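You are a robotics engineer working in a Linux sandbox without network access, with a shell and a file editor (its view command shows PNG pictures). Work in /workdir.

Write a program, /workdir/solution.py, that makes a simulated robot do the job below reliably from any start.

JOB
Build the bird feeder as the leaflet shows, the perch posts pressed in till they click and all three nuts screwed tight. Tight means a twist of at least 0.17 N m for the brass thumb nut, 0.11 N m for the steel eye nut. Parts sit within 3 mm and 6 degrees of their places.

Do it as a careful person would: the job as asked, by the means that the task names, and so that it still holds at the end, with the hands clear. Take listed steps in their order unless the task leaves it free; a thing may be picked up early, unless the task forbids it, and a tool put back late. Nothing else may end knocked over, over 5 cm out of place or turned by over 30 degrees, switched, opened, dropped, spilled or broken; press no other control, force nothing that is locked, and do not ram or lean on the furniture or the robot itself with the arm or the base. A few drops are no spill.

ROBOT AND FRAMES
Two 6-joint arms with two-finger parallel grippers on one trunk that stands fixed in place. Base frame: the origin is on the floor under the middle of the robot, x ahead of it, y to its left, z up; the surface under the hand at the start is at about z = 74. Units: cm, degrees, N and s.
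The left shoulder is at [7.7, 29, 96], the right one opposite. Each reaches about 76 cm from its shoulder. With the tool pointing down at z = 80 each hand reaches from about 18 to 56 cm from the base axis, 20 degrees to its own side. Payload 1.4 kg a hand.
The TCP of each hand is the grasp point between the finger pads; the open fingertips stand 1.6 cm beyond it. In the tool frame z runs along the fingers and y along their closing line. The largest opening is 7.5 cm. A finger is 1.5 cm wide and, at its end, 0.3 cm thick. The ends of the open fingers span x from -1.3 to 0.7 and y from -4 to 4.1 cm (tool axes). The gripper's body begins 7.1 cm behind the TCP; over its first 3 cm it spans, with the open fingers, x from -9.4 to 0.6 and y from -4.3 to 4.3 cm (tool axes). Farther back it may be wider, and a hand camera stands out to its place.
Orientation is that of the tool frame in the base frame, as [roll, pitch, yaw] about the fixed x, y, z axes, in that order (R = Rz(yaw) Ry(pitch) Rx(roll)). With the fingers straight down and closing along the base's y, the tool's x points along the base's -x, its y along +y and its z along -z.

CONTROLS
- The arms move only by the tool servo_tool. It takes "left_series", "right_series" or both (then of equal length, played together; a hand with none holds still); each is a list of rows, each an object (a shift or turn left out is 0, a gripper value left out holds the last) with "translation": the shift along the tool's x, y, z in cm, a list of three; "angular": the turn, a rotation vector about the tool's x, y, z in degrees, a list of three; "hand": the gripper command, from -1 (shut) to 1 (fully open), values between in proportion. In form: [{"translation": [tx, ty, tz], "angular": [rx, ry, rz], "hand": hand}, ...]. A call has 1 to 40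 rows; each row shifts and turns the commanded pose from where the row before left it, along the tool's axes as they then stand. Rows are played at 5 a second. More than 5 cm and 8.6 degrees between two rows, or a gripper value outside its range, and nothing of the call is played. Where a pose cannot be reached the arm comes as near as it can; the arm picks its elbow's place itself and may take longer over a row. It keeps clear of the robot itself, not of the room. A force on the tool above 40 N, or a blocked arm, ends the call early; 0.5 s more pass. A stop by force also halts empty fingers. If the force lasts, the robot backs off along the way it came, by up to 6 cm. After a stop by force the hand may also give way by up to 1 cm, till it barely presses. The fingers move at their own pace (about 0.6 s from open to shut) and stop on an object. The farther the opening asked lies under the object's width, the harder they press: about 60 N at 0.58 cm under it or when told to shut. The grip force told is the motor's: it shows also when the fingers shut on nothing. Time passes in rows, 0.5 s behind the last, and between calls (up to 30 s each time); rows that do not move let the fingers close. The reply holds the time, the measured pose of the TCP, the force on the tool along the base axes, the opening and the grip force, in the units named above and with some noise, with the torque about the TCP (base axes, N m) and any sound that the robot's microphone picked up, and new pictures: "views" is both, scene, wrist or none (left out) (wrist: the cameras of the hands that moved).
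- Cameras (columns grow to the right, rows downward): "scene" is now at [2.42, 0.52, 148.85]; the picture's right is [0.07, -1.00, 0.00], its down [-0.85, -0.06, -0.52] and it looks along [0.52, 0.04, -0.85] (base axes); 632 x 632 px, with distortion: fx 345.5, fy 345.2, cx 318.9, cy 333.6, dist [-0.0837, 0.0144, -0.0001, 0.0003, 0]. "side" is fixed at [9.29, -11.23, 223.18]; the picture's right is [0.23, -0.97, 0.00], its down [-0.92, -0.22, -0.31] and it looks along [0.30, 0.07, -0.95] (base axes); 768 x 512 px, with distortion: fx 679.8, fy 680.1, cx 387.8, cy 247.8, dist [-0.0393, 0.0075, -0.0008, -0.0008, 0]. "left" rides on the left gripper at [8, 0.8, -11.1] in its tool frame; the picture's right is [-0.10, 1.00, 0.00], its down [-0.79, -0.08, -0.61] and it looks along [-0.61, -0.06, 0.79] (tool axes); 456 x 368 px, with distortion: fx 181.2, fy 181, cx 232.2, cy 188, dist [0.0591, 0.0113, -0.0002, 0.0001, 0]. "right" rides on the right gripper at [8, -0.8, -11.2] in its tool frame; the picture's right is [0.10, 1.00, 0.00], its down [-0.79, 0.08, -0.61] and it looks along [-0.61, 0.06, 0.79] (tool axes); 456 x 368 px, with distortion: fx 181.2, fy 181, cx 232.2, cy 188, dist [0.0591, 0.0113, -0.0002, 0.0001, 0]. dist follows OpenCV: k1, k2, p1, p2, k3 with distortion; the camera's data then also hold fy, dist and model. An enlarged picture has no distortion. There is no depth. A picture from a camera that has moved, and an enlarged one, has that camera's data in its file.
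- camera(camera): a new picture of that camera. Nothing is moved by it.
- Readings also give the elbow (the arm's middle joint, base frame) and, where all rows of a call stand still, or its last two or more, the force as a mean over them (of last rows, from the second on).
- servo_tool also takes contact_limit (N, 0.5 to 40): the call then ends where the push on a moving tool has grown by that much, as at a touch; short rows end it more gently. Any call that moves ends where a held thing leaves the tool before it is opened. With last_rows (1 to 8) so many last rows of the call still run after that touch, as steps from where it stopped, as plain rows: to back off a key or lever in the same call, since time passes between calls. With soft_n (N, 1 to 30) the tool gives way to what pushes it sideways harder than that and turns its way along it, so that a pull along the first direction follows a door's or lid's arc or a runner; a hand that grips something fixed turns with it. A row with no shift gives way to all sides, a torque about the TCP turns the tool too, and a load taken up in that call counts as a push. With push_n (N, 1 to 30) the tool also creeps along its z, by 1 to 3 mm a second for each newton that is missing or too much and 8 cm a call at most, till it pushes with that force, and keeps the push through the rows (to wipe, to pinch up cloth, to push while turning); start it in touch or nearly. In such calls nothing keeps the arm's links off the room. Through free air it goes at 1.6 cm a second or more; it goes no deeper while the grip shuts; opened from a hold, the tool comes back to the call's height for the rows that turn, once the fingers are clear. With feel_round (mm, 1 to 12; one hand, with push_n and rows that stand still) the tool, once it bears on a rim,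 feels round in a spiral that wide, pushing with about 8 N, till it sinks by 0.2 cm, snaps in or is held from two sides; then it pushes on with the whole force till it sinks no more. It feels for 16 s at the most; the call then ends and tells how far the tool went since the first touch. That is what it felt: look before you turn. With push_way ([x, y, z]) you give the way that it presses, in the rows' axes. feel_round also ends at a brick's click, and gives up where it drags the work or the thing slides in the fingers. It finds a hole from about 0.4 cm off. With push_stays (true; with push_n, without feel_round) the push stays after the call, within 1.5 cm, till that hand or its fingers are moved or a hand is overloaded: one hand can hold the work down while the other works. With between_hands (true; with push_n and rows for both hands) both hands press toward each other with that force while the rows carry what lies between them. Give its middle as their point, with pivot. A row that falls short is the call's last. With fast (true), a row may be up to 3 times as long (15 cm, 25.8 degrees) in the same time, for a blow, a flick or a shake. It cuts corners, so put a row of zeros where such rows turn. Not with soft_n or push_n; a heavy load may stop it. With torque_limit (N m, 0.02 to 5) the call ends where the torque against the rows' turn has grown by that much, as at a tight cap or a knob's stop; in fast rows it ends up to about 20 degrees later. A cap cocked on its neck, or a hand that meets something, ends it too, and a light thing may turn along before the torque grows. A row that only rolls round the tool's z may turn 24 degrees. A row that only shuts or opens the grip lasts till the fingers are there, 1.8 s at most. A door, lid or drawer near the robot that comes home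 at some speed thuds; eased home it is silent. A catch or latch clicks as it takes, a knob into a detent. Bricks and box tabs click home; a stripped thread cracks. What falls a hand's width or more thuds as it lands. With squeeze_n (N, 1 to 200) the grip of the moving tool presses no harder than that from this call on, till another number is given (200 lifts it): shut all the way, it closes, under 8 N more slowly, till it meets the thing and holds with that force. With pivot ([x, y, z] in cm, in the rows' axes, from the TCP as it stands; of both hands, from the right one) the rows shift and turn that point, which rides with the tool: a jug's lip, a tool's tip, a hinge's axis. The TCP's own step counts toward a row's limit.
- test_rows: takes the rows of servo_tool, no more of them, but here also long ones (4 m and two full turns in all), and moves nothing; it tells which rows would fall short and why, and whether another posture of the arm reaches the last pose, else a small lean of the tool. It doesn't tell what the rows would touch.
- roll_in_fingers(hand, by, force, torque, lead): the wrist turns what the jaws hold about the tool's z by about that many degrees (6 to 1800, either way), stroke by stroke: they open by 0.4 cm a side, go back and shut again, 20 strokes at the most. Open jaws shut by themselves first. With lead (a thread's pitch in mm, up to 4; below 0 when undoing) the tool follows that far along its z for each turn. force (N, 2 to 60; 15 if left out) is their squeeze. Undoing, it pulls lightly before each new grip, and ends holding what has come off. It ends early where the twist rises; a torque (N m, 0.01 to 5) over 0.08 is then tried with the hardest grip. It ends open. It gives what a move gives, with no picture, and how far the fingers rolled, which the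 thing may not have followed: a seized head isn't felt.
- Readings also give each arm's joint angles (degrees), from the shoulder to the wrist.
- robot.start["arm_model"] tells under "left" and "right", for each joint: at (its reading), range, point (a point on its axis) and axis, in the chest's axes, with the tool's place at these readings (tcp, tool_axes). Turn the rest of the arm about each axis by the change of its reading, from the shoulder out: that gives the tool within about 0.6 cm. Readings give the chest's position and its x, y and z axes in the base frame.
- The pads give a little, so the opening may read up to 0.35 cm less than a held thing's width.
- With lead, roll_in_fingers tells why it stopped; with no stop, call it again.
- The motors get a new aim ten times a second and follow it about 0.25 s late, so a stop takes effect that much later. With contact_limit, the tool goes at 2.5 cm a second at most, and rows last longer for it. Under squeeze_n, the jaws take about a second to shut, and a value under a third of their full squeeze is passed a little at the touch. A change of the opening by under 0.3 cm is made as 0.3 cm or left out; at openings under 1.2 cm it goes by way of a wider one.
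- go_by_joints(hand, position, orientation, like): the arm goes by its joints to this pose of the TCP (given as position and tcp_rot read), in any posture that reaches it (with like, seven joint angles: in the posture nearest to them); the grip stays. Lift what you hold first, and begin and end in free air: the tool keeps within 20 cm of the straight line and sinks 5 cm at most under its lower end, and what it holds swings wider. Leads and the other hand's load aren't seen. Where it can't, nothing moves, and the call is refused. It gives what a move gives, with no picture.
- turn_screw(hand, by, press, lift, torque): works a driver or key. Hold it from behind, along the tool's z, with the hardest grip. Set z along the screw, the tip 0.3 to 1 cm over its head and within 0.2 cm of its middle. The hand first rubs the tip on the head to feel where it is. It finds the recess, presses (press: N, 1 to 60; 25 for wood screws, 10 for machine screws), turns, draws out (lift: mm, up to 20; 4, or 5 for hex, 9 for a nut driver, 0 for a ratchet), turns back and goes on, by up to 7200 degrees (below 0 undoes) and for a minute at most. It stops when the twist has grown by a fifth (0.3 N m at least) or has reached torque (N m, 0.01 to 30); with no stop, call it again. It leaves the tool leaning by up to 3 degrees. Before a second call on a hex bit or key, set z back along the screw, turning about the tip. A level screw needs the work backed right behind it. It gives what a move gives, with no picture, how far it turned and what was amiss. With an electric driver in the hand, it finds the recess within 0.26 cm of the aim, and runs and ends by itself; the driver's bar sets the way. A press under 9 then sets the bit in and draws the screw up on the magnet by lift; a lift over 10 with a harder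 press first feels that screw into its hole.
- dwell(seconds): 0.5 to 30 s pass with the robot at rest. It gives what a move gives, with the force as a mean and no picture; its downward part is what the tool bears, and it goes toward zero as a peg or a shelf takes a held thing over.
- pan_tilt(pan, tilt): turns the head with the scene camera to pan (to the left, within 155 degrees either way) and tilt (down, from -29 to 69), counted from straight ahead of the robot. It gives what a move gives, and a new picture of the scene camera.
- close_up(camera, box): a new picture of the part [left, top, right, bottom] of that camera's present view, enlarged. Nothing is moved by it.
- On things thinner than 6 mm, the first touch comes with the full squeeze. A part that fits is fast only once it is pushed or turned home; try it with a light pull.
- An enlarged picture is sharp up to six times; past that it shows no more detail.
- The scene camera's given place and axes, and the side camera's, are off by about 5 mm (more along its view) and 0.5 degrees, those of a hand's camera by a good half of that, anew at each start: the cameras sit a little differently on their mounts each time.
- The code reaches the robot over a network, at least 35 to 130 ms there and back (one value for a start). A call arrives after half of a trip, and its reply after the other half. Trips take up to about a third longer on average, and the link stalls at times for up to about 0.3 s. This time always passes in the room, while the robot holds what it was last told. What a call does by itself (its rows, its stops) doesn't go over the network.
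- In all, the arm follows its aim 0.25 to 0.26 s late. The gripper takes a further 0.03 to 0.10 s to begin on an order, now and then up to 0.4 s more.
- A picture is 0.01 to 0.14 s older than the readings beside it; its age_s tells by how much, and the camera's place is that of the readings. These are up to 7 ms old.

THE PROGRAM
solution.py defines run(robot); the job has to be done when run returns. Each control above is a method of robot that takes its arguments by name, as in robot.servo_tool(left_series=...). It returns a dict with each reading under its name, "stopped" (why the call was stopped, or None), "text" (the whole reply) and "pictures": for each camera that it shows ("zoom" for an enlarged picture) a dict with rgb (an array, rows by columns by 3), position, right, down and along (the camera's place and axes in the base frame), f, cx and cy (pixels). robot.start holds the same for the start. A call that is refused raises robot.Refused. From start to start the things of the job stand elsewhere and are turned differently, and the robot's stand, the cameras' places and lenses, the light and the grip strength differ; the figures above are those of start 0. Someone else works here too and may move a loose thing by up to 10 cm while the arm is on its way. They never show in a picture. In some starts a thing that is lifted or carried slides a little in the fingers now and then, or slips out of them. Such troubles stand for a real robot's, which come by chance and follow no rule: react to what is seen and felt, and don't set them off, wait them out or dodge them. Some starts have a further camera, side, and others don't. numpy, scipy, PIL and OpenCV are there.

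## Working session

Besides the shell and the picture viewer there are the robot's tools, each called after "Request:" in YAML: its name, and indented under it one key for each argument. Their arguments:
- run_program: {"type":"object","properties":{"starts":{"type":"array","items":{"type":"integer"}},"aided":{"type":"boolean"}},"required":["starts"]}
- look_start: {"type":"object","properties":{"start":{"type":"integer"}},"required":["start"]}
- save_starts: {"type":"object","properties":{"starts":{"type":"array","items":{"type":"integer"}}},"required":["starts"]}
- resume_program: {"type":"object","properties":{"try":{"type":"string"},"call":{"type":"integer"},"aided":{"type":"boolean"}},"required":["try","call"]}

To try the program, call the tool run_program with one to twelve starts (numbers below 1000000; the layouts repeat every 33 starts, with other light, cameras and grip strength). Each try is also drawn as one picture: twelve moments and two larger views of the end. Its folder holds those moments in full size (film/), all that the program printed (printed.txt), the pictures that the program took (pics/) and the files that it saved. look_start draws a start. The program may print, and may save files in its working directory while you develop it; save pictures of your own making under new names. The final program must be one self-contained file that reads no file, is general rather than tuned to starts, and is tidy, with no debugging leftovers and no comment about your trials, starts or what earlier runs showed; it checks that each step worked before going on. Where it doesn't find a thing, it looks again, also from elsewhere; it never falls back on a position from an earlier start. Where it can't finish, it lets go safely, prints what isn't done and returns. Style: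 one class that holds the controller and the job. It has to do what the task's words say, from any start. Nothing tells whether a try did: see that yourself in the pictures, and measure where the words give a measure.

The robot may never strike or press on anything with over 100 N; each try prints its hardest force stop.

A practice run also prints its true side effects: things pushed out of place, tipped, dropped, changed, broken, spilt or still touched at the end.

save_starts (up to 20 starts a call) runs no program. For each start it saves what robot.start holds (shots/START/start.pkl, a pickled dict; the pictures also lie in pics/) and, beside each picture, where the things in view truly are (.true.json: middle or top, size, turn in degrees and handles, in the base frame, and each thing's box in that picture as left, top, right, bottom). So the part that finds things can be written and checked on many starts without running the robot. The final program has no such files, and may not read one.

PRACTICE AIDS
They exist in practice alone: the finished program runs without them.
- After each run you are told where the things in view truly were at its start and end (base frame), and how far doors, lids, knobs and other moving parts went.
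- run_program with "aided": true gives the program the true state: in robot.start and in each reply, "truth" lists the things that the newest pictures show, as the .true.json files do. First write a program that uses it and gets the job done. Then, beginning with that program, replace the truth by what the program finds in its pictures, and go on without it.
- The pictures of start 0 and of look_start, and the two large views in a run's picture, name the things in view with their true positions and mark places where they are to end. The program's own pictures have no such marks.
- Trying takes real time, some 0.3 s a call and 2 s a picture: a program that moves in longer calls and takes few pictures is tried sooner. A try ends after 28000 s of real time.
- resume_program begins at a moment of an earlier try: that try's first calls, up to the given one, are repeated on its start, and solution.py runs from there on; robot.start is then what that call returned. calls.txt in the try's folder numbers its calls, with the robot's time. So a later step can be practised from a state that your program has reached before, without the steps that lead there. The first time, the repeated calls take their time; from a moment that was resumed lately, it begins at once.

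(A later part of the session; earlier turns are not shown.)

```bash
cd /workdir && cat src/00_head.py src/10_shapes.py src/15_gripper.py
```

```text
"""Builds the bird feeder of the leaflet with two arms.

Every part has an edge model that is fitted to enlarged pictures.  One Kalman filter joins these
fits: it holds the poses of the parts and cameras and the errors of both arms' readings.  A planner
picks hand, grip and path for each part, and each step is checked by sight and touch.
Lengths are in cm, forces in N; angles are in degrees, but radians inside six-vectors.
"""
import collections
import contextlib
import itertools

import cv2
import numpy as np
from scipy.sparse import csr_matrix
from scipy.sparse.csgraph import dijkstra
from scipy.spatial import ConvexHull, KDTree
from scipy.spatial.transform import Rotation

TABLE = 74.0
SIDE = {'left': 1, 'right': -1}
OTHER = {'left': 'right', 'right': 'left'}
JOINT_LOW = np.array([-148.0, -88, 2, -88, 2, -118])
JOINT_HIGH = np.array([173.0, 118, 175, 88, 178, 118])
X, Y, UP = np.eye(3)
DEG = np.pi / 180


# ---------------------------------------------------------------- poses

def unit(v):
    v = np.asarray(v, float)
    return v / (np.linalg.norm(v, axis=-1, keepdims=True) + 1e-12)


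def shift(x=0.0, y=0.0, z=0.0):
    T = np.eye(4)
    T[:3, 3] = x, y, z
    return T


def turn(axis, degrees):
    """Pose, or array of poses, turned about the axis 0, 1 or 2."""
    a = np.asarray(degrees, float) * DEG
    T = np.zeros(a.shape + (4, 4))
    i, j = (axis + 1) % 3, (axis + 2) % 3
    T[..., axis, axis] = T[..., 3, 3] = 1
    T[..., i, i] = T[..., j, j] = np.cos(a)
    T[..., j, i] = np.sin(a)
    T[..., i, j] = -np.sin(a)
    return T


def frame(R, p):
    T = np.eye(4)
    T[:3, :3], T[:3, 3] = R, p
    return T


def inv(T):
    return np.linalg.inv(T)


def apply(T, P):
    return np.asarray(P, float) @ T[:3, :3].T + T[:3, 3]


def step(d):
    """The pose that a six-vector (shift, rotation vector) stands for."""
    return frame(cv2.Rodrigues(np.array(d[3:], float))[0], d[:3])


def delta(A, B):
    """The six-vector from pose A to pose B, in A's axes."""
    D = inv(A) @ B
    return np.r_[D[:3, 3], Rotation.from_matrix(D[:3, :3]).as_rotvec()]


def apart(A, B):
    """Distance and angle between two poses."""
    d = delta(A, B)
    return np.linalg.norm(d[:3]), np.linalg.norm(d[3:]) / DEG


def adjoint(T):
    R = T[:3, :3]
    return np.block([[R, np.cross(T[:3, 3], R.T).T], [np.zeros((3, 3)), R]])


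def spread(place, angle):
    """Covariance of a six-vector from its standard deviations (one or three each)."""
    return np.diag(np.r_[np.ones(3) * place, np.ones(3) * angle * DEG] ** 2)


def level_spread(T, middle, place, yaw, height=0.04, lean=0.3):
    """Covariance, in its own axes, of a thing at T that may slide and turn on a level surface."""
    A = adjoint(frame(T[:3, :3].T, middle))
    return A @ spread((place, place, height), (lean, lean, yaw)) @ A.T


def heading(v):
    return np.arctan2(v[1], v[0]) / DEG


def tilt(T):
    return np.arccos(np.clip(T[2, 2], -1, 1)) / DEG


def straight(A, B, length=4.0, angle=7.0):
    """Poses on the straight way from A (left out) to B."""
    far, turned = apart(A, B)
    n = max(1, int(np.ceil(max(far / length, turned / angle))))
    d = delta(A, B)
    return [A @ step(d * k / n) for k in range(1, n + 1)]


def nearest_on(line, T):
    """The pose on a line of poses that is nearest to T."""
    dense = [line[0]] + [P for A, B in zip(line, line[1:]) for P in straight(A, B, 0.02, 0.3)]
    return min(dense, key=lambda P: np.linalg.norm(P[:3, 3] - T[:3, 3]) + np.linalg.norm(P[:3, :3] - T[:3, :3]))


def rows(start, way):
    """The servo's rows that lead through some poses."""
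    steps = [delta(A, B) for A, B in zip([start] + list(way), way)]
    return [dict(translation=d[:3].tolist(), angular=(d[3:] / DEG).tolist()) for d in steps]


# ---------------------------------------------------------------- the arm

def links(hand, q):
    """Frames of an arm's six links and of its tool, for one set of joint angles or many."""
    q, s = np.asarray(q, float), SIDE[hand]
    F = [shift(6, 30 * s, 96) @ turn(2, -s * q[..., 0])]
    F.append(F[-1] @ shift(2, 0, 0) @ turn(1, q[..., 1]))
    F.append(F[-1] @ shift(0, 0, 26.4) @ turn(1, q[..., 2]))
    F.append(F[-1] @ shift(-6, 0, 24.5) @ turn(1, q[..., 3]))
    F.append(F[-1] @ shift(0, 0, 7.4) @ turn(0, s * (90 - q[..., 4])))
    F.append(F[-1] @ turn(2, -s * q[..., 5]))
    F.append(F[-1] @ shift(4.39, 0, 16.63))
    return F


def joint_angles(hand, T):
    """Joint angles for one tool pose or many; nan beyond the arm's length."""
    s = SIDE[hand]
    wrist = (T @ [-4.39, 0, -16.63, 1])[..., :3] - [6, 30 * s, 96]
    swing = np.arctan2(wrist[..., 1], wrist[..., 0])
    local = turn(2, -swing / DEG) @ T
    pitch = (np.arctan2(local[..., 0, 2], local[..., 2, 2]) + 1) % (2 * np.pi) - 1
    side = np.arcsin(np.clip(-local[..., 1, 2], -1, 1))
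    out = np.hypot(wrist[..., 0], wrist[..., 1]) - 2 - 7.4 * np.sin(pitch)
    high = wrist[..., 2] - 7.4 * np.cos(pitch)
    upper, fore = 26.4, np.hypot(24.5, 6)
    cosine = (out ** 2 + high ** 2 - upper ** 2 - fore ** 2) / (2 * upper * fore)
    bend = np.arccos(np.where(np.abs(cosine) <= 1, cosine, np.nan))
    shoulder = np.arctan2(out, high) - np.arctan2(fore * np.sin(bend), upper + fore * np.cos(bend))
    elbow = bend + np.arctan2(6, 24.5)
    rest = turn(0, -side / DEG) @ turn(1, -pitch / DEG) @ local
    roll = np.arctan2(rest[..., 1, 0], rest[..., 0, 0])
    return np.stack([-s * swing, shoulder, elbow, pitch - shoulder - elbow,
                     np.pi / 2 - s * side, -s * roll], -1) / DEG


def joint_room(q):
    """Degrees left to the nearest joint stop or to the stretched elbow; negative beyond them."""
    low = np.maximum(JOINT_LOW, [-148, -88, 22, -88, 15, -118])
    high = np.minimum(JOINT_HIGH, [173, 118, 165, 88, 165, 118])
    return np.nan_to_num(np.minimum(q - low, high - q).min(-1), nan=-99)


def wrist_reach(q):
    """How far the wrist lies out from the shoulder's upright axis."""
    upper, fore, hand = (np.cumsum(q[..., 1:4], -1) * DEG).T
    return 2 + 26.4 * np.sin(upper) + 24.5 * np.sin(fore) - 6 * np.cos(fore) + 7.4 * np.sin(hand)


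def joint_twists(hand, F):
    """What one degree of each joint does, as columns of six-vectors in the base frame."""
    s = SIDE[hand]
    axes = [-s * F[0][:3, 2], F[1][:3, 1], F[2][:3, 1], F[3][:3, 1], -s * F[4][:3, 0], -s * F[5][:3, 2]]
    return np.array([np.r_[np.cross(f[:3, 3], a), a] for f, a in zip(F, axes)]).T * DEG


def joint_loads(hand, F):
    """Torque of the arm's own weight on each joint, N m."""
    twists, load = joint_twists(hand, F) / DEG, np.zeros(6)
    for link, middle, mass in ((1, (0, 0, 13), 1.3), (2, (-4, 0, 12), 0.9), (3, (0, 0, 5), 0.45),
                               (4, (0, 0, 2), 0.4), (5, (0, 0, 6), 0.7)):
        weight = -0.0981 * mass * UP
        load[:link + 1] += (np.r_[weight, np.cross(apply(F[link], middle), weight)] @ twists)[:link + 1]
    return load


# ---------------------------------------------------------------- shapes
# A shape has edges, which pictures are fitted to, and convex solids, which hide and block things.
# An edge sample is: point, tangent, the normals of its two faces, and a radius if it is instead
# the axis of a round body, whose outline then lies that far to one side.

def circle(radius, centre=(0, 0), corners=24):
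    a = np.arange(corners) * 2 * np.pi / corners
    return np.c_[np.cos(a), np.sin(a)] * radius + centre


def rectangle(a, b, radius=0.0, centre=(0, 0)):
    corners = []
    for k, (sx, sy) in enumerate(((1, 1), (-1, 1), (-1, -1), (1, -1))):
        for t in (90 * k + np.linspace(0, 90, 4 if radius else 1)) * DEG:
            corners.append([sx * (a - radius) + radius * np.cos(t), sy * (b - radius) + radius * np.sin(t)])
    return np.array(corners) + centre


def extrude(outline, low, high):
    return np.array([[*p, z] for p in outline for z in (low, high)], float)


def box(x, y, z):
    return np.array(list(itertools.product(x, y, z)), float)


def hull(points, count=14):
    """The main planes round some points, as rows (outward normal, offset)."""
    H = ConvexHull(points)
    a, b, c = points[H.simplices.T]
    planes = []
    for e in H.equations[np.argsort(-np.linalg.norm(np.cross(b - a, c - a), axis=1))]:
        if not any(e[:3] @ p[:3] > 0.97 for p in planes):
            planes.append(np.r_[e[:3], -(points @ e[:3]).max()])
    return np.array((planes + [planes[0]] * count)[:count])


def moved_solids(T, solids, grow=0.0):
    normals = solids[..., :3] @ T[:3, :3].T
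    return np.concatenate([normals, (solids[..., 3] - normals @ T[:3, 3] - grow)[..., None]], -1)


def line(a, b, face1, face2, gap, radius=0.0):
    a, b = np.asarray(a, float), np.asarray(b, float)
    n = max(1, int(round(np.linalg.norm(b - a) / gap)))
    return [np.r_[a + (b - a) * t, unit(b - a), unit(face1), unit(face2), radius] for t in (np.arange(n) + 0.5) / n]


def rim(outline, z, gap, up=1, hole=False):
    """The edge round a top face (a bottom face with up = -1) or round a hole in it."""
    return [e for a, b in zip(outline, np.roll(outline, -1, 0))
            for e in line([*a, z], [*b, z], up * UP, np.array([b[1] - a[1], a[0] - b[0], 0]) * (-1 if hole else 1), gap)]


def prism(outline, low, high, gap, bottom=True):
    outline = np.asarray(outline, float)
    sides = np.roll(outline, -1, 0) - outline
    faces = unit(np.c_[sides[:, 1], -sides[:, 0], np.zeros(len(sides))])
    edges = rim(outline, high, gap) + (rim(outline, low, gap, -1) if bottom else [])
    for k, p in enumerate(outline):
        if faces[k] @ faces[k - 1] < 0.85:
            edges += line([*p, low], [*p, high], faces[k - 1], faces[k], min(gap, (high - low) / 14))
    return edges


def tube(a, b, radius, gap):
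    return line(a, b, np.zeros(3), np.zeros(3), gap, radius) + line(a, b, np.zeros(3), np.zeros(3), gap, -radius)


def moved_edges(T, edges):
    E = np.array(edges)
    return list(np.c_[apply(T, E[:, :3]), (E[:, 3:12].reshape(-1, 3) @ T[:3, :3].T).reshape(-1, 9), E[:, 12]])


def scenery(placed):
    """Many shapes, each given with its pose, as one."""
    return dict(edges=np.vstack([moved_edges(T, shape['edges'][::3]) for T, shape in placed]), shrink=0, colour=None,
                solids=np.concatenate([moved_solids(T, shape['solids'], -shape['shrink']) for T, shape in placed]))


def make_shape(edges, solids, colour=None, shrink=0.06):
    """Solids are given by their corners; they hide their own edges only from `shrink` inside on."""
    solids = [np.asarray(s, float) for s in solids]
    edges = np.array(edges)
    corners = np.vstack(solids)
    within = [np.random.default_rng(0).dirichlet(np.full(len(s), 0.3), 4 * int(np.ptp(s, axis=0).sum() / 2)) @ s for s in solids]
    return dict(edges=edges, solids=np.array([hull(s) for s in solids]), pieces=solids, corners=corners, colour=colour,
                shrink=shrink, middle=(corners.min(0) + corners.max(0)) / 2, size=np.ptp(corners, axis=0),
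                bounds=np.array([box(*zip(s.min(0), s.max(0))) for s in solids]), points=np.vstack([edges[::3, :3]] + within))


ALONG_X = frame([[0, 0, 1], [1, 0, 0], [0, 1, 0]], np.zeros(3))   # turns a y-z profile into a bar along x


def floor_shape(top=1.7, rod=7.4):
    z = top - 0.07
    edges = prism(rectangle(15, 9.5, 1.2), 0, top, 0.5) + rim(rectangle(5.81, 2.08), z, 0.5, hole=True)
    for s in (1, -1):
        for hole in (rectangle(5.81, 2.12, 0, (0, 4.9 * s)), rectangle(0.98, 4.57, 0, (rod * s, 0)),
                     circle(2.18, (11.8 * s, 0)), circle(0.52, (10 * s, 8.2), 12), circle(0.52, (10 * s, -8.2), 12)):
            edges += rim(hole, z, 0.5, hole=True)
    return make_shape(edges, [extrude(rectangle(15, 9.5, 1.2), 0, top)], 'wood', 0.15)


def pan_shape(a=5.7, b=1.98, high=1.8, corner=0.42, bead=0.09, pitch=0.613, radius=0.12):
    """Of its 16 by 4 drain holes, only so many count that the pattern cannot be taken for a shifted one."""
    walls = [box((-a, a), (s * b, s * (b - bead)), (0, high)) for s in (1, -1)]
    walls += [box((s * a, s * (a - bead)), (-b, b), (0, high)) for s in (1, -1)]
    edges = prism(rectangle(a, b, corner), 0, high, 0.4) + rim(rectangle(a - bead, b - bead, corner - bead), high, 0.6, hole=True)
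    for hole in np.vstack([box((7.5, 6.5, -6.5, -7.5), (1.5, 0.5, -0.5, -1.5), (0,)), box((4.5, 1.5, -1.5, -4.5), (1.5, -1.5), (0,))]):
        edges += rim(circle(radius, pitch * hole[:2], 6), 0.12, 1, hole=True)
    return make_shape(edges, walls + [box((-a, a), (-b, b), (0, 0.12))], 'steel', 0.04)


def wedge_shape(a=5.7, b=1.97, side=1.74, high=3.6):
    profile = [(-b, 0), (b, 0), (b, side), (0, high), (-b, side)]
    return make_shape(moved_edges(ALONG_X, prism(profile, -a, a, 0.3)),
                      [apply(ALONG_X, extrude(profile, -a, a))], 'pale')


def lathe(profile, gap, corners):
    """Edges of a round body from its profile (radius, z), which runs upward with the body on its left."""
    profile, edges = np.array(profile, float), []
    sides = unit(np.diff(profile, axis=0))
    faces = sides[:, ::-1] * [1, -1]
    for (r, low), (R, high) in zip(profile[:-1], profile[1:]):
        if r == R:
            edges += tube((0, 0, low), (0, 0, high), r, gap)
    for (r, z), before, after in zip(profile[1:-1], faces[:-1], faces[1:]):
        if before[0] * after[1] - before[1] * after[0] > 0.6:
            edges += [np.r_[r * c, z, -c[1], c[0], 0, before[0] * c, before[1], after[0] * c, after[1], 0]
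                      for c in circle(1, corners=corners)]
    return edges


def drums(*pieces):
    return [extrude(circle(r, corners=12), low, high) for r, low, high in pieces]


def post_shape(foot=0.495, body=0.797, pin=0.395, low=0.76, high=2.77, top=4.05, bevel=0.06):
    profile = [(0, 0), (foot - bevel, 0), (foot, bevel), (foot, low), (body, low), (body, high), (pin, high),
               (pin, top - bevel), (pin - bevel, top), (0, top)]
    return make_shape(lathe(profile, 0.12, 20), drums((foot, 0, low), (body, low, high), (pin, high, top)), 'green')


def rod_shape(radius=0.3, thread=14.97, top=16.9, bevel=0.11):
    profile = [(0, thread), (radius, thread), (radius, top - bevel), (radius - bevel, top), (0, top)]
    return make_shape(lathe(profile, 0.08, 12), drums((radius, 1.7, top)), 'steel', 0.08)


def cup_shape(foot=2.06, outer=2.41, inner=2.1, low=1.0, ledge=1.7, high=3.0):
    edges = lathe([(0, 0), (foot, 0), (foot, low), (outer, ledge), (outer, high), (0, high)], 0.15, 48)
    return make_shape(edges + rim(circle(inner, corners=36), high, 1, hole=True),
                      drums((foot, 0, ledge), (outer, ledge, high)), 'blue', 0.1)


def thumb_shape(hub=0.9, outer=1.23, low=0.48, high=1.38, hole=0.33):
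    edges = lathe([(0, 0), (hub, 0), (hub, low), (outer, low), (outer, high), (0, high)], 0.15, 36)
    return make_shape(edges + rim(circle(hole, corners=16), high, 1, hole=True),
                      drums((hub, 0, low), (outer, low, high)), 'brass')


def eye_shape(collar=1.0, high=1.11, centre=2.69, ring=1.28, wire=0.33, hole=0.33):
    points = np.insert(circle(ring, (0, centre)), 1, 0, 1)
    edges = lathe([(0, 0), (collar, 0), (collar, high), (0, high)], 0.15, 28) + rim(circle(hole, corners=10), 0, 1, -1, True)
    for a, b in zip(points, np.roll(points, -1, 0)):
        edges += tube(a, b, wire, 1)
    ball = wire * np.vstack([np.eye(3), -np.eye(3), unit(box((-1, 1), (-1, 1), (-1, 1)))])
    solids = [np.vstack([points[k] + ball, points[(k + 3) % 24] + ball]) for k in range(0, 24, 3)]
    return make_shape(edges, solids + drums((collar, 0, high)), 'steel', 0.1)


def strip_shape(a, b, high, corner, holes, radius, colour, stud=None, sunk=0.07):
    """A flat bar with holes along it and perhaps a stud (radius, top) in its middle."""
    edges, solids = prism(rectangle(a, b, corner), 0, high, 0.3), [extrude(rectangle(a, b, corner), 0, high)]
    for x in holes:
        edges += rim(circle(radius, (x, 0), 16), high - sunk, 0.2, hole=True)
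    if stud:
        edges += tube((0, 0, high), (0, 0, stud[1]), stud[0], 0.2)
        solids.append(extrude(circle(stud[0], corners=8), high, stud[1]))
    return make_shape(edges, solids, colour, 0.1)


def rail_shape(a=11.3, b=0.9, high=0.97, corner=0.4, hole=10.0, radius=0.45):
    return strip_shape(a, b, high, corner, (hole, -hole), radius, 'pale')


def bar_shape(a=9.0, b=0.99, high=0.79, corner=0.4, hole=7.4, radius=0.365, stud=0.29, top=1.6):
    return strip_shape(a, b, high, corner, (hole, -hole), radius, 'steel', (stud, top))


def holder_shape(a=8.0, b=1.7, high=1.38, corner=0.4, pitch=4.2, radius=0.585):
    return strip_shape(a, b, high, corner, pitch * np.array([-1.5, -0.5, 0.5, 1.5]), radius, 'drab')


def end_shape(a=0.895, b=4.47, eave=10.42, high=12.5, ridge=1.18, groove=3.39, wide=0.21, deep=0.54, stop=3.0, bore=0.355):
    """Its two grooves face +x."""
    profile = [(-b, 0), (b, 0), (b, eave), (ridge, high), (-ridge, high), (-b, eave)]
    edges = moved_edges(ALONG_X, prism(profile, -a, a, 0.4)) + rim(circle(bore, corners=12), high - 0.05, 0.2, hole=True)
    for y, s in itertools.product((groove, -groove), (1, -1)):
        lip, slope = y + s * wide, (high - eave) / (b - ridge)
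        mouth = (a, lip, eave + slope * (b - abs(lip)))
        edges += line((a, lip, stop), mouth, (1, 0, 0), (0, -s, 0), 0.4)
        edges += line(mouth, np.add(mouth, (-deep, 0, 0)), (0, slope * np.sign(y), 1), (0, -s, 0), 0.14)
    return make_shape(edges, [apply(ALONG_X, extrude(profile, -a, a))], 'wood', 0.1)


def pane_shape(a=6.9, b=0.15, high=7.6):
    return make_shape(prism(rectangle(a, b), 0, high, 0.3), [box((-a, a), (-b, b), (0, high))], 'glass', 0.04)


def roof_shape(a=10.5, b=7.2, ridge=1.2, top=5.5, under=3.7, thick=0.79, hole=7.4, radius=0.36):
    beam = [(-ridge, under), (ridge, under), (ridge, top), (-ridge, top)]
    slope = np.array([(ridge, under), (b, 0), (b, thick), (ridge, under + thick)])
    edges, solids = prism(beam, -a, a, 0.4), [extrude(beam, -a, a)]
    for profile in (slope, slope[::-1] * [-1, 1]):
        edges += prism(profile, -a, a, 0.5)
        solids.append(extrude(profile, -a, a))
    edges = moved_edges(ALONG_X, edges)
    for x in (hole, -hole):
        edges += rim(circle(radius, (x, 0), 16), top - 0.05, 0.2, hole=True)
    return make_shape(edges, [apply(ALONG_X, s) for s in solids], 'green', 0.08)


def rack_shape(a=12.46, b=5.41, high=1.98, corner=0.58, x=10.6, thick=0.96, long=4.57, y=2.8, slit=0.19, span=7.07):
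    edges = prism(rectangle(a, b, corner), 0, high, 0.4)
    for s in (1, -1):
        for slot in (rectangle(thick, long, 0, (s * x, 0)), rectangle(span, slit, 0, (0, s * y))):
            edges += rim(slot, high - 0.03, 0.4, hole=True)
    return make_shape(edges, [extrude(rectangle(a, b, corner), 0, high)], 'drab', 0.1)


def leaflet_shape(a=21.1, slant=30.3, lean=32):
    """The leaflet on its stand; it faces -x and its lower edge lies on the y axis."""
    sheet = turn(1, lean) @ ALONG_X
    edges = rim(rectangle(a, slant / 2, 0, (0, slant / 2)), 0, 0.6, -1)
    corners = apply(sheet, box((-a, a), (0, slant), (0,)))
    return make_shape(moved_edges(sheet, edges), [np.vstack([corners, corners * [1, 1, 0]])], 'paper', 0.3)


SHAPES = dict(floor=floor_shape(), pan=pan_shape(), wedge=wedge_shape(), post=post_shape(), rail=rail_shape(),
              cup=cup_shape(), end=end_shape(), pane=pane_shape(), roof=roof_shape(), bar=bar_shape(),
              thumb=thumb_shape(), eye=eye_shape(), rack=rack_shape(), holder=holder_shape(), leaflet=leaflet_shape(),
              rod=rod_shape())
ROUND = ('post', 'cup', 'thumb', 'rod')
NUTS = ('thumb', 'eye')
for _kind, _shape in SHAPES.items():
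    _shape['headings'] = 1 if _kind in ROUND else dict(end=360, leaflet=70).get(_kind, 180)

# The ways in which a kind can rest, as turns about its x and y; the first is how it is laid out.
RESTS = dict(pan=[(0, 0), (180, 0), (90, 0)], wedge=[(0, 0), (137, 0), (90, 0)], post=[(90, 0), (0, 0), (180, 0)],
             rail=[(0, 0), (90, 0)], cup=[(0, 0), (180, 0), (90, 0)], pane=[(0, 0), (90, 0)],
             end=[(0, 0), (0, 90), (0, -90), (90, 0)], roof=[(0, 0), (142, 0)], bar=[(0, 0), (131, 0), (90, 0)],
             thumb=[(0, 0), (180, 0), (90, 0)], eye=[(101, 0), (0, 0)])

# Mean and spread of each material's tones, counted from the table's.
COLOURS = dict(wood=((-0.15, 0.85, 0.0), (0.45, 0.25, 0.11)), pale=((0.05, 0.36, 0.05), (0.45, 0.16, 0.08)),
               brass=((0.1, 0.9, 0.28), (0.5, 0.35, 0.13)), drab=((-0.35, 0.2, 0.0), (0.5, 0.12, 0.06)),
               green=((-0.4, -0.1, 0.48), (0.45, 0.16, 0.2)), blue=((-0.5, -0.9, 0.0), (0.5, 0.35, 0.15)),
               glass=((0.0, -0.22, 0.07), (0.4, 0.14, 0.07)), steel=((0.15, -0.1, 0.0), (0.6, 0.13, 0.07)),
               paper=((0.2, -0.05, 0.0), (0.4, 0.15, 0.08)))


def kind(name):
    return name.split()[0]


def rests(name):
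    """The poses of a thing that rests on z = 0 with its middle over the origin."""
    shape, poses = SHAPES[kind(name)], []
    for roll, pitch in RESTS.get(kind(name), [(0, 0)]):
        T = turn(1, pitch) @ turn(0, roll) @ shift(*-shape['middle'])
        poses.append(shift(0, 0, -apply(T, shape['corners'])[:, 2].min()) @ T)
    return poses

# The finger's section, from its tip up: z, the x of its slanted edge, and its thickness.
FINGER = np.array([(1.6, -0.8, 0.29), (0.0, -2.0, 0.58), (-1.05, -2.9, 0.76), (-4.3, -5.8, 2.17), (-6.3, -7.0, 2.7)])
FINGER_FRONT = 0.6
SIGHT = unit([-8, 0, 12])   # from the hand's camera to the fingertips
CARRIAGE = box((-9.4, 0.7), (-6.4, 6.4), (-8.8, -5.6))
FINGER_CORNERS = np.array([(x, y, z) for z, back, thick in FINGER for x in (FINGER_FRONT, back) for y in (0, thick)])
FINGER_SOLIDS = {s: np.array([hull(np.array([(x, s * y, z) for z, back, thick in FINGER[k:k + 3]
                                             for x in (FINGER_FRONT, back) for y in (0, thick)])) for k in (0, 2)])
                 for s in (1, -1)}


def fingers_shape(width=7.5):
    """The outline of the fingers as the hand's camera sees it."""
    edges = []
    for s in (1, -1):
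        pad = np.array([(0.5, 0, 1.6), (-0.75, 0, 1.55), (-3.28, 0, -2)]) + [0, s * width / 2, 0]
        back = np.array([(0.6, 0.29, 1.5), (0.57, 0.76, -1.05), (0.53, 2.17, -4.3)]) * [1, s, 1] + [0, s * width / 2, 0]
        for k in (0, 1):
            edges += line(pad[k], pad[k + 1], (0, -s, 0), (-k, 0.3 * s, 1), 0.15)
            edges += line(back[k], back[k + 1], (1, 0, 0), (-1, 0.3 * s, 0), 0.2)
        edges += line((0.6, s * (width / 2 + 0.06), 1.6), (0.6, s * (width / 2 + 0.22), 1.6), (1, 0, 0), UP, 0.04)
    return make_shape(edges, [box((-9.4, 0.6), (-4.3, 4.3), (-8.7, -7.1))])


def gripper_solids(width):
    """Fingers and their carriage in the tool frame, for what they hide."""
    reach = max(4.4, width / 2 + 2.7)
    return np.concatenate([moved_solids(shift(0, s * width / 2, 0), FINGER_SOLIDS[s]) for s in (1, -1)]
                          + [[hull(np.vstack([box((-9.4, 0.7), (-reach, reach), (-8.8, -6.1)), box((-9.4,), (-reach, reach), (-5.1,))]))]])


def finger_balls():
    """Both shut fingers as balls (x, y, z, radius) in the tool frame."""
    balls = []
    for z in (1.45, 0.9, 0.3, -0.4, -1.2, -2.1, -3.1, -4.2, -5.3):
        back, thick = (np.interp(-z, -FINGER[:, 0], FINGER[:, k]) for k in (1, 2))
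        r = thick / 2
        for x in np.linspace(FINGER_FRONT - r, back + r, 3 + (z < 0) + (z < -1)):
            balls += [(x, s * r, z, r) for s in (1, -1)]
    return np.array(balls)


FINGER_BALLS = finger_balls()
CARRIAGE_BALLS = np.array([(x, y, z, r) for x, z, r in [(x, -7.4, 1.2) for x in np.linspace(-8.3, -0.5, 6)] + [(-8.9, -5.7, 0.65)]
                           for y in np.linspace(-3.2, 3.2, 6)])
MOTOR_BALLS = {hand: np.array([(-4.4, 0, z, 3.0) for z in (-10.5, -12.5, -14.5)] + [(-7.5, y, -10.0, 1.3) for y in (-0.7, 0.7)]
                              + [(x, s * 0.065 * (x + 4.4), -12.3, 0.55) for x in np.arange(-1, 8, 0.9)]
                              + [(8.65, s * 0.85, -11.9, 1.55)]) for hand, s in SIDE.items()}


def carried(T, balls, sideways=None):
    """Where some balls are at each of many poses, perhaps shifted along the poses' y."""
    P = balls[:, :3] @ T[:, :3, :3].transpose(0, 2, 1) + T[:, None, :3, 3]
    return P if sideways is None else P + sideways[..., None] * T[:, None, :3, 1]


ARM_BALLS = {2: np.array([(0, 0, 0, 5.0)] + [(-6, 0, z, 4.2) for z in (5, 10, 15, 20)]),
             3: np.array([(0, 0, 0, 4.6), (-3.5, 0, 3, 3.8), (-5.5, 0, 7.4, 3.8), (-2, 0, 7.4, 3.8), (0.5, 0, 7.4, 3.4)]),
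             1: np.array([(0, 0, 20, 4.6)])}


def arm_pieces(s):
    """An arm as it looks from outside: convex pieces, each with the link that carries it."""
    beams = [(1, 0, 3, 3.6, 0, 24), (1, 0, 3.5, 4.4, 21, 29.5), (2, -4.7, 4.7, 4, -3, 5), (2, -6, 2.8, 3.3, 3, 21),
             (2, -6, 2.8, 3.8, 19, 27), (3, -5.5, 3.5, 3, 3, 10.5), (3, 0, 3, 3, -2, 10), (6, -4.4, 3.1, 3.1, -17, -8.5)]
    pieces = [(link, extrude(circle(1, corners=8) * [a, b] * 1.12 + [x, 0], low, high)) for link, x, a, b, low, high in beams]
    return pieces + [(6, box((-2, 8), (-0.45, 0.45), (-12.75, -11.85)) @ [[1, 0.065 * s, 0], [0, 1, 0], [0, 0, 1]] + [0, 0.29 * s, 0]),
                     (6, box((7.5, 9.8), (-1.1, 1.1), (-13.1, -10.8)) + [0, 0.85 * s, 0])]


ARM_PIECES = {hand: [(link, corners, hull(corners)) for link, corners in arm_pieces(s)] for hand, s in SIDE.items()}
PLATE = box((-20, 16.2), (-45, 45), (79.5, 86.2))    # the arms' mounting plate
PLATE_SOLID = np.array([hull(PLATE)])

ROBOT_BOXES = [PLATE + [0.6, 0, 0], box((-20, 6), (-9, 9), (86, 160))] + [box((0, 12), (24 * s, 36 * s), (86, 101)) for s in (1, -1)]
ROBOT_BOXES += [box((-50, 120), (68 * s, 90 * s), (0, 200)) for s in (1, -1)]    # the arms stay over the table
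ARM_BOXES = {1: box((-6, 6), (-6.5, 6.5), (-6, 33)), 2: box((-11.5, 5), (-6, 6), (-6, 30)), 3: box((-10, 5), (-5, 5), (-5, 12))}
HAND_BOX = box((-9.5, 10.3), (-6.5, 6.5), (-17, 1.6))
SWEEP = np.array([0.8, 0.8, 0.6, 0.4, 0.3, 0.2])   # cm that a degree of each joint moves the hand, at most


def gripper_obstacles(hand, T, width):
    """A gripper at some pose as obstacles: convex solids, each with the low and high corner of a box round it."""
    solids = list(gripper_solids(width)) + [solid for link, _, solid in ARM_PIECES[hand] if link == 6]
    return [(apply(T, HAND_BOX).min(0), apply(T, HAND_BOX).max(0), moved_solids(T, solid)) for solid in solids]


def arm_obstacles(hand, F, width):
    """A whole arm, with its links at F, as obstacles."""
    placed = [apply(F[link], corners) for link, corners in ARM_BOXES.items()]
    return [(corners.min(0), corners.max(0), hull(corners)) for corners in placed] + gripper_obstacles(hand, F[6], width)


def gripper_gaps(hand, T, width, obstacles):
    """The least gaps, up to 3 cm, at many tool poses: of the fingers, and of the rest of the gripper."""
    half = np.reshape(width, (-1, 1)) / 2
    fingers = carried(T, FINGER_BALLS, half * np.sign(FINGER_BALLS[:, 1]))
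    carriage = carried(T, CARRIAGE_BALLS, np.maximum(half - 1.6, 0) * CARRIAGE_BALLS[:, 1] / 3.2)
    body = np.concatenate([carriage, carried(T, MOTOR_BALLS[hand])], 1)
    return gaps(fingers, FINGER_BALLS[:, 3], obstacles), gaps(body, np.r_[CARRIAGE_BALLS[:, 3], MOTOR_BALLS[hand][:, 3]], obstacles)


def raised(T, height):
    """Tool poses lifted straight up or, if the fingers' plane leans much, as steeply as that plane allows."""
    y, T = T[..., :3, 1], T.copy()
    T[..., :3, 3] += height * unit(UP - y * y[..., 2:] * (np.abs(y[..., 2:]) > 0.45) - 0.001 * T[..., :3, 2])
    return T


def gaps(P, radii, obstacles):
    """For each row of ball centres, the least gap (up to 3 cm) to the table and to some obstacles."""
    least = np.minimum((P[..., 2] - radii).min(1) - TABLE, 3)
    low, high = (P - radii[:, None]).min(1) - 3, (P + radii[:, None]).max(1) + 3
    for a, b, planes in obstacles:
        rows = np.flatnonzero((low < b).all(1) & (high > a).all(1))
        if len(rows):
            near = np.maximum(a - P[rows], P[rows] - b).max(2) - radii
            i, j = np.nonzero(near < least[rows, None])
            depth = (P[rows[i], j] @ planes[:, :3].T + planes[:, 3]).max(1) - radii[j]
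            np.minimum.at(least, rows[i], np.maximum(depth, near[i, j]))
    return least


def gaps_between(outlines, other, ways=np.zeros((1, 2))):
    """The gaps in plan between convex outlines and another one; the outlines may be swept along some ways."""
    D = circle(1, corners=360).T
    return ((other @ D).min(0) - (outlines @ D).max(-2) - np.maximum(ways @ D, 0)).max(-1)


def cheapest_path(cost, first, last):
    """The cheapest way between two cells of a grid, as flat indices, or None."""
    cells = np.argwhere(cost < np.inf)
    flat = np.ravel_multi_index(cells.T, cost.shape)
    i, j = KDTree(cells).query_pairs(1.8, output_type='ndarray').T
    weights = np.linalg.norm(cells[i] - cells[j], axis=1) * (cost.flat[flat[i]] + cost.flat[flat[j]])
    total, before = dijkstra(csr_matrix((weights, (flat[i], flat[j])), (cost.size,) * 2), False, last, True)
    path = [first]
    while total[first] < np.inf and path[-1] != last:
        path.append(before[path[-1]])
    return np.array(path) if path[-1] == last else None


def branch(node):
    while node:
        yield node[0]
        node = node[1]


def shortened(path, is_free, rng):
    """Cuts corners off a path wherever the cut is free."""
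    for _ in range(14):
        if len(path) > 2:
            i, j = sorted(rng.choice(len(path) - 1, 2, replace=False))
            a, b = (path[k] + (path[k + 1] - path[k]) * rng.random() for k in (i, j))
            if is_free(a, b):
                path = path[:i + 1] + [a, b] + path[j + 1:]
    for i in range(len(path) - 2, 0, -1):
        if is_free(path[i - 1], path[i + 1]):
            del path[i]
    return path
```

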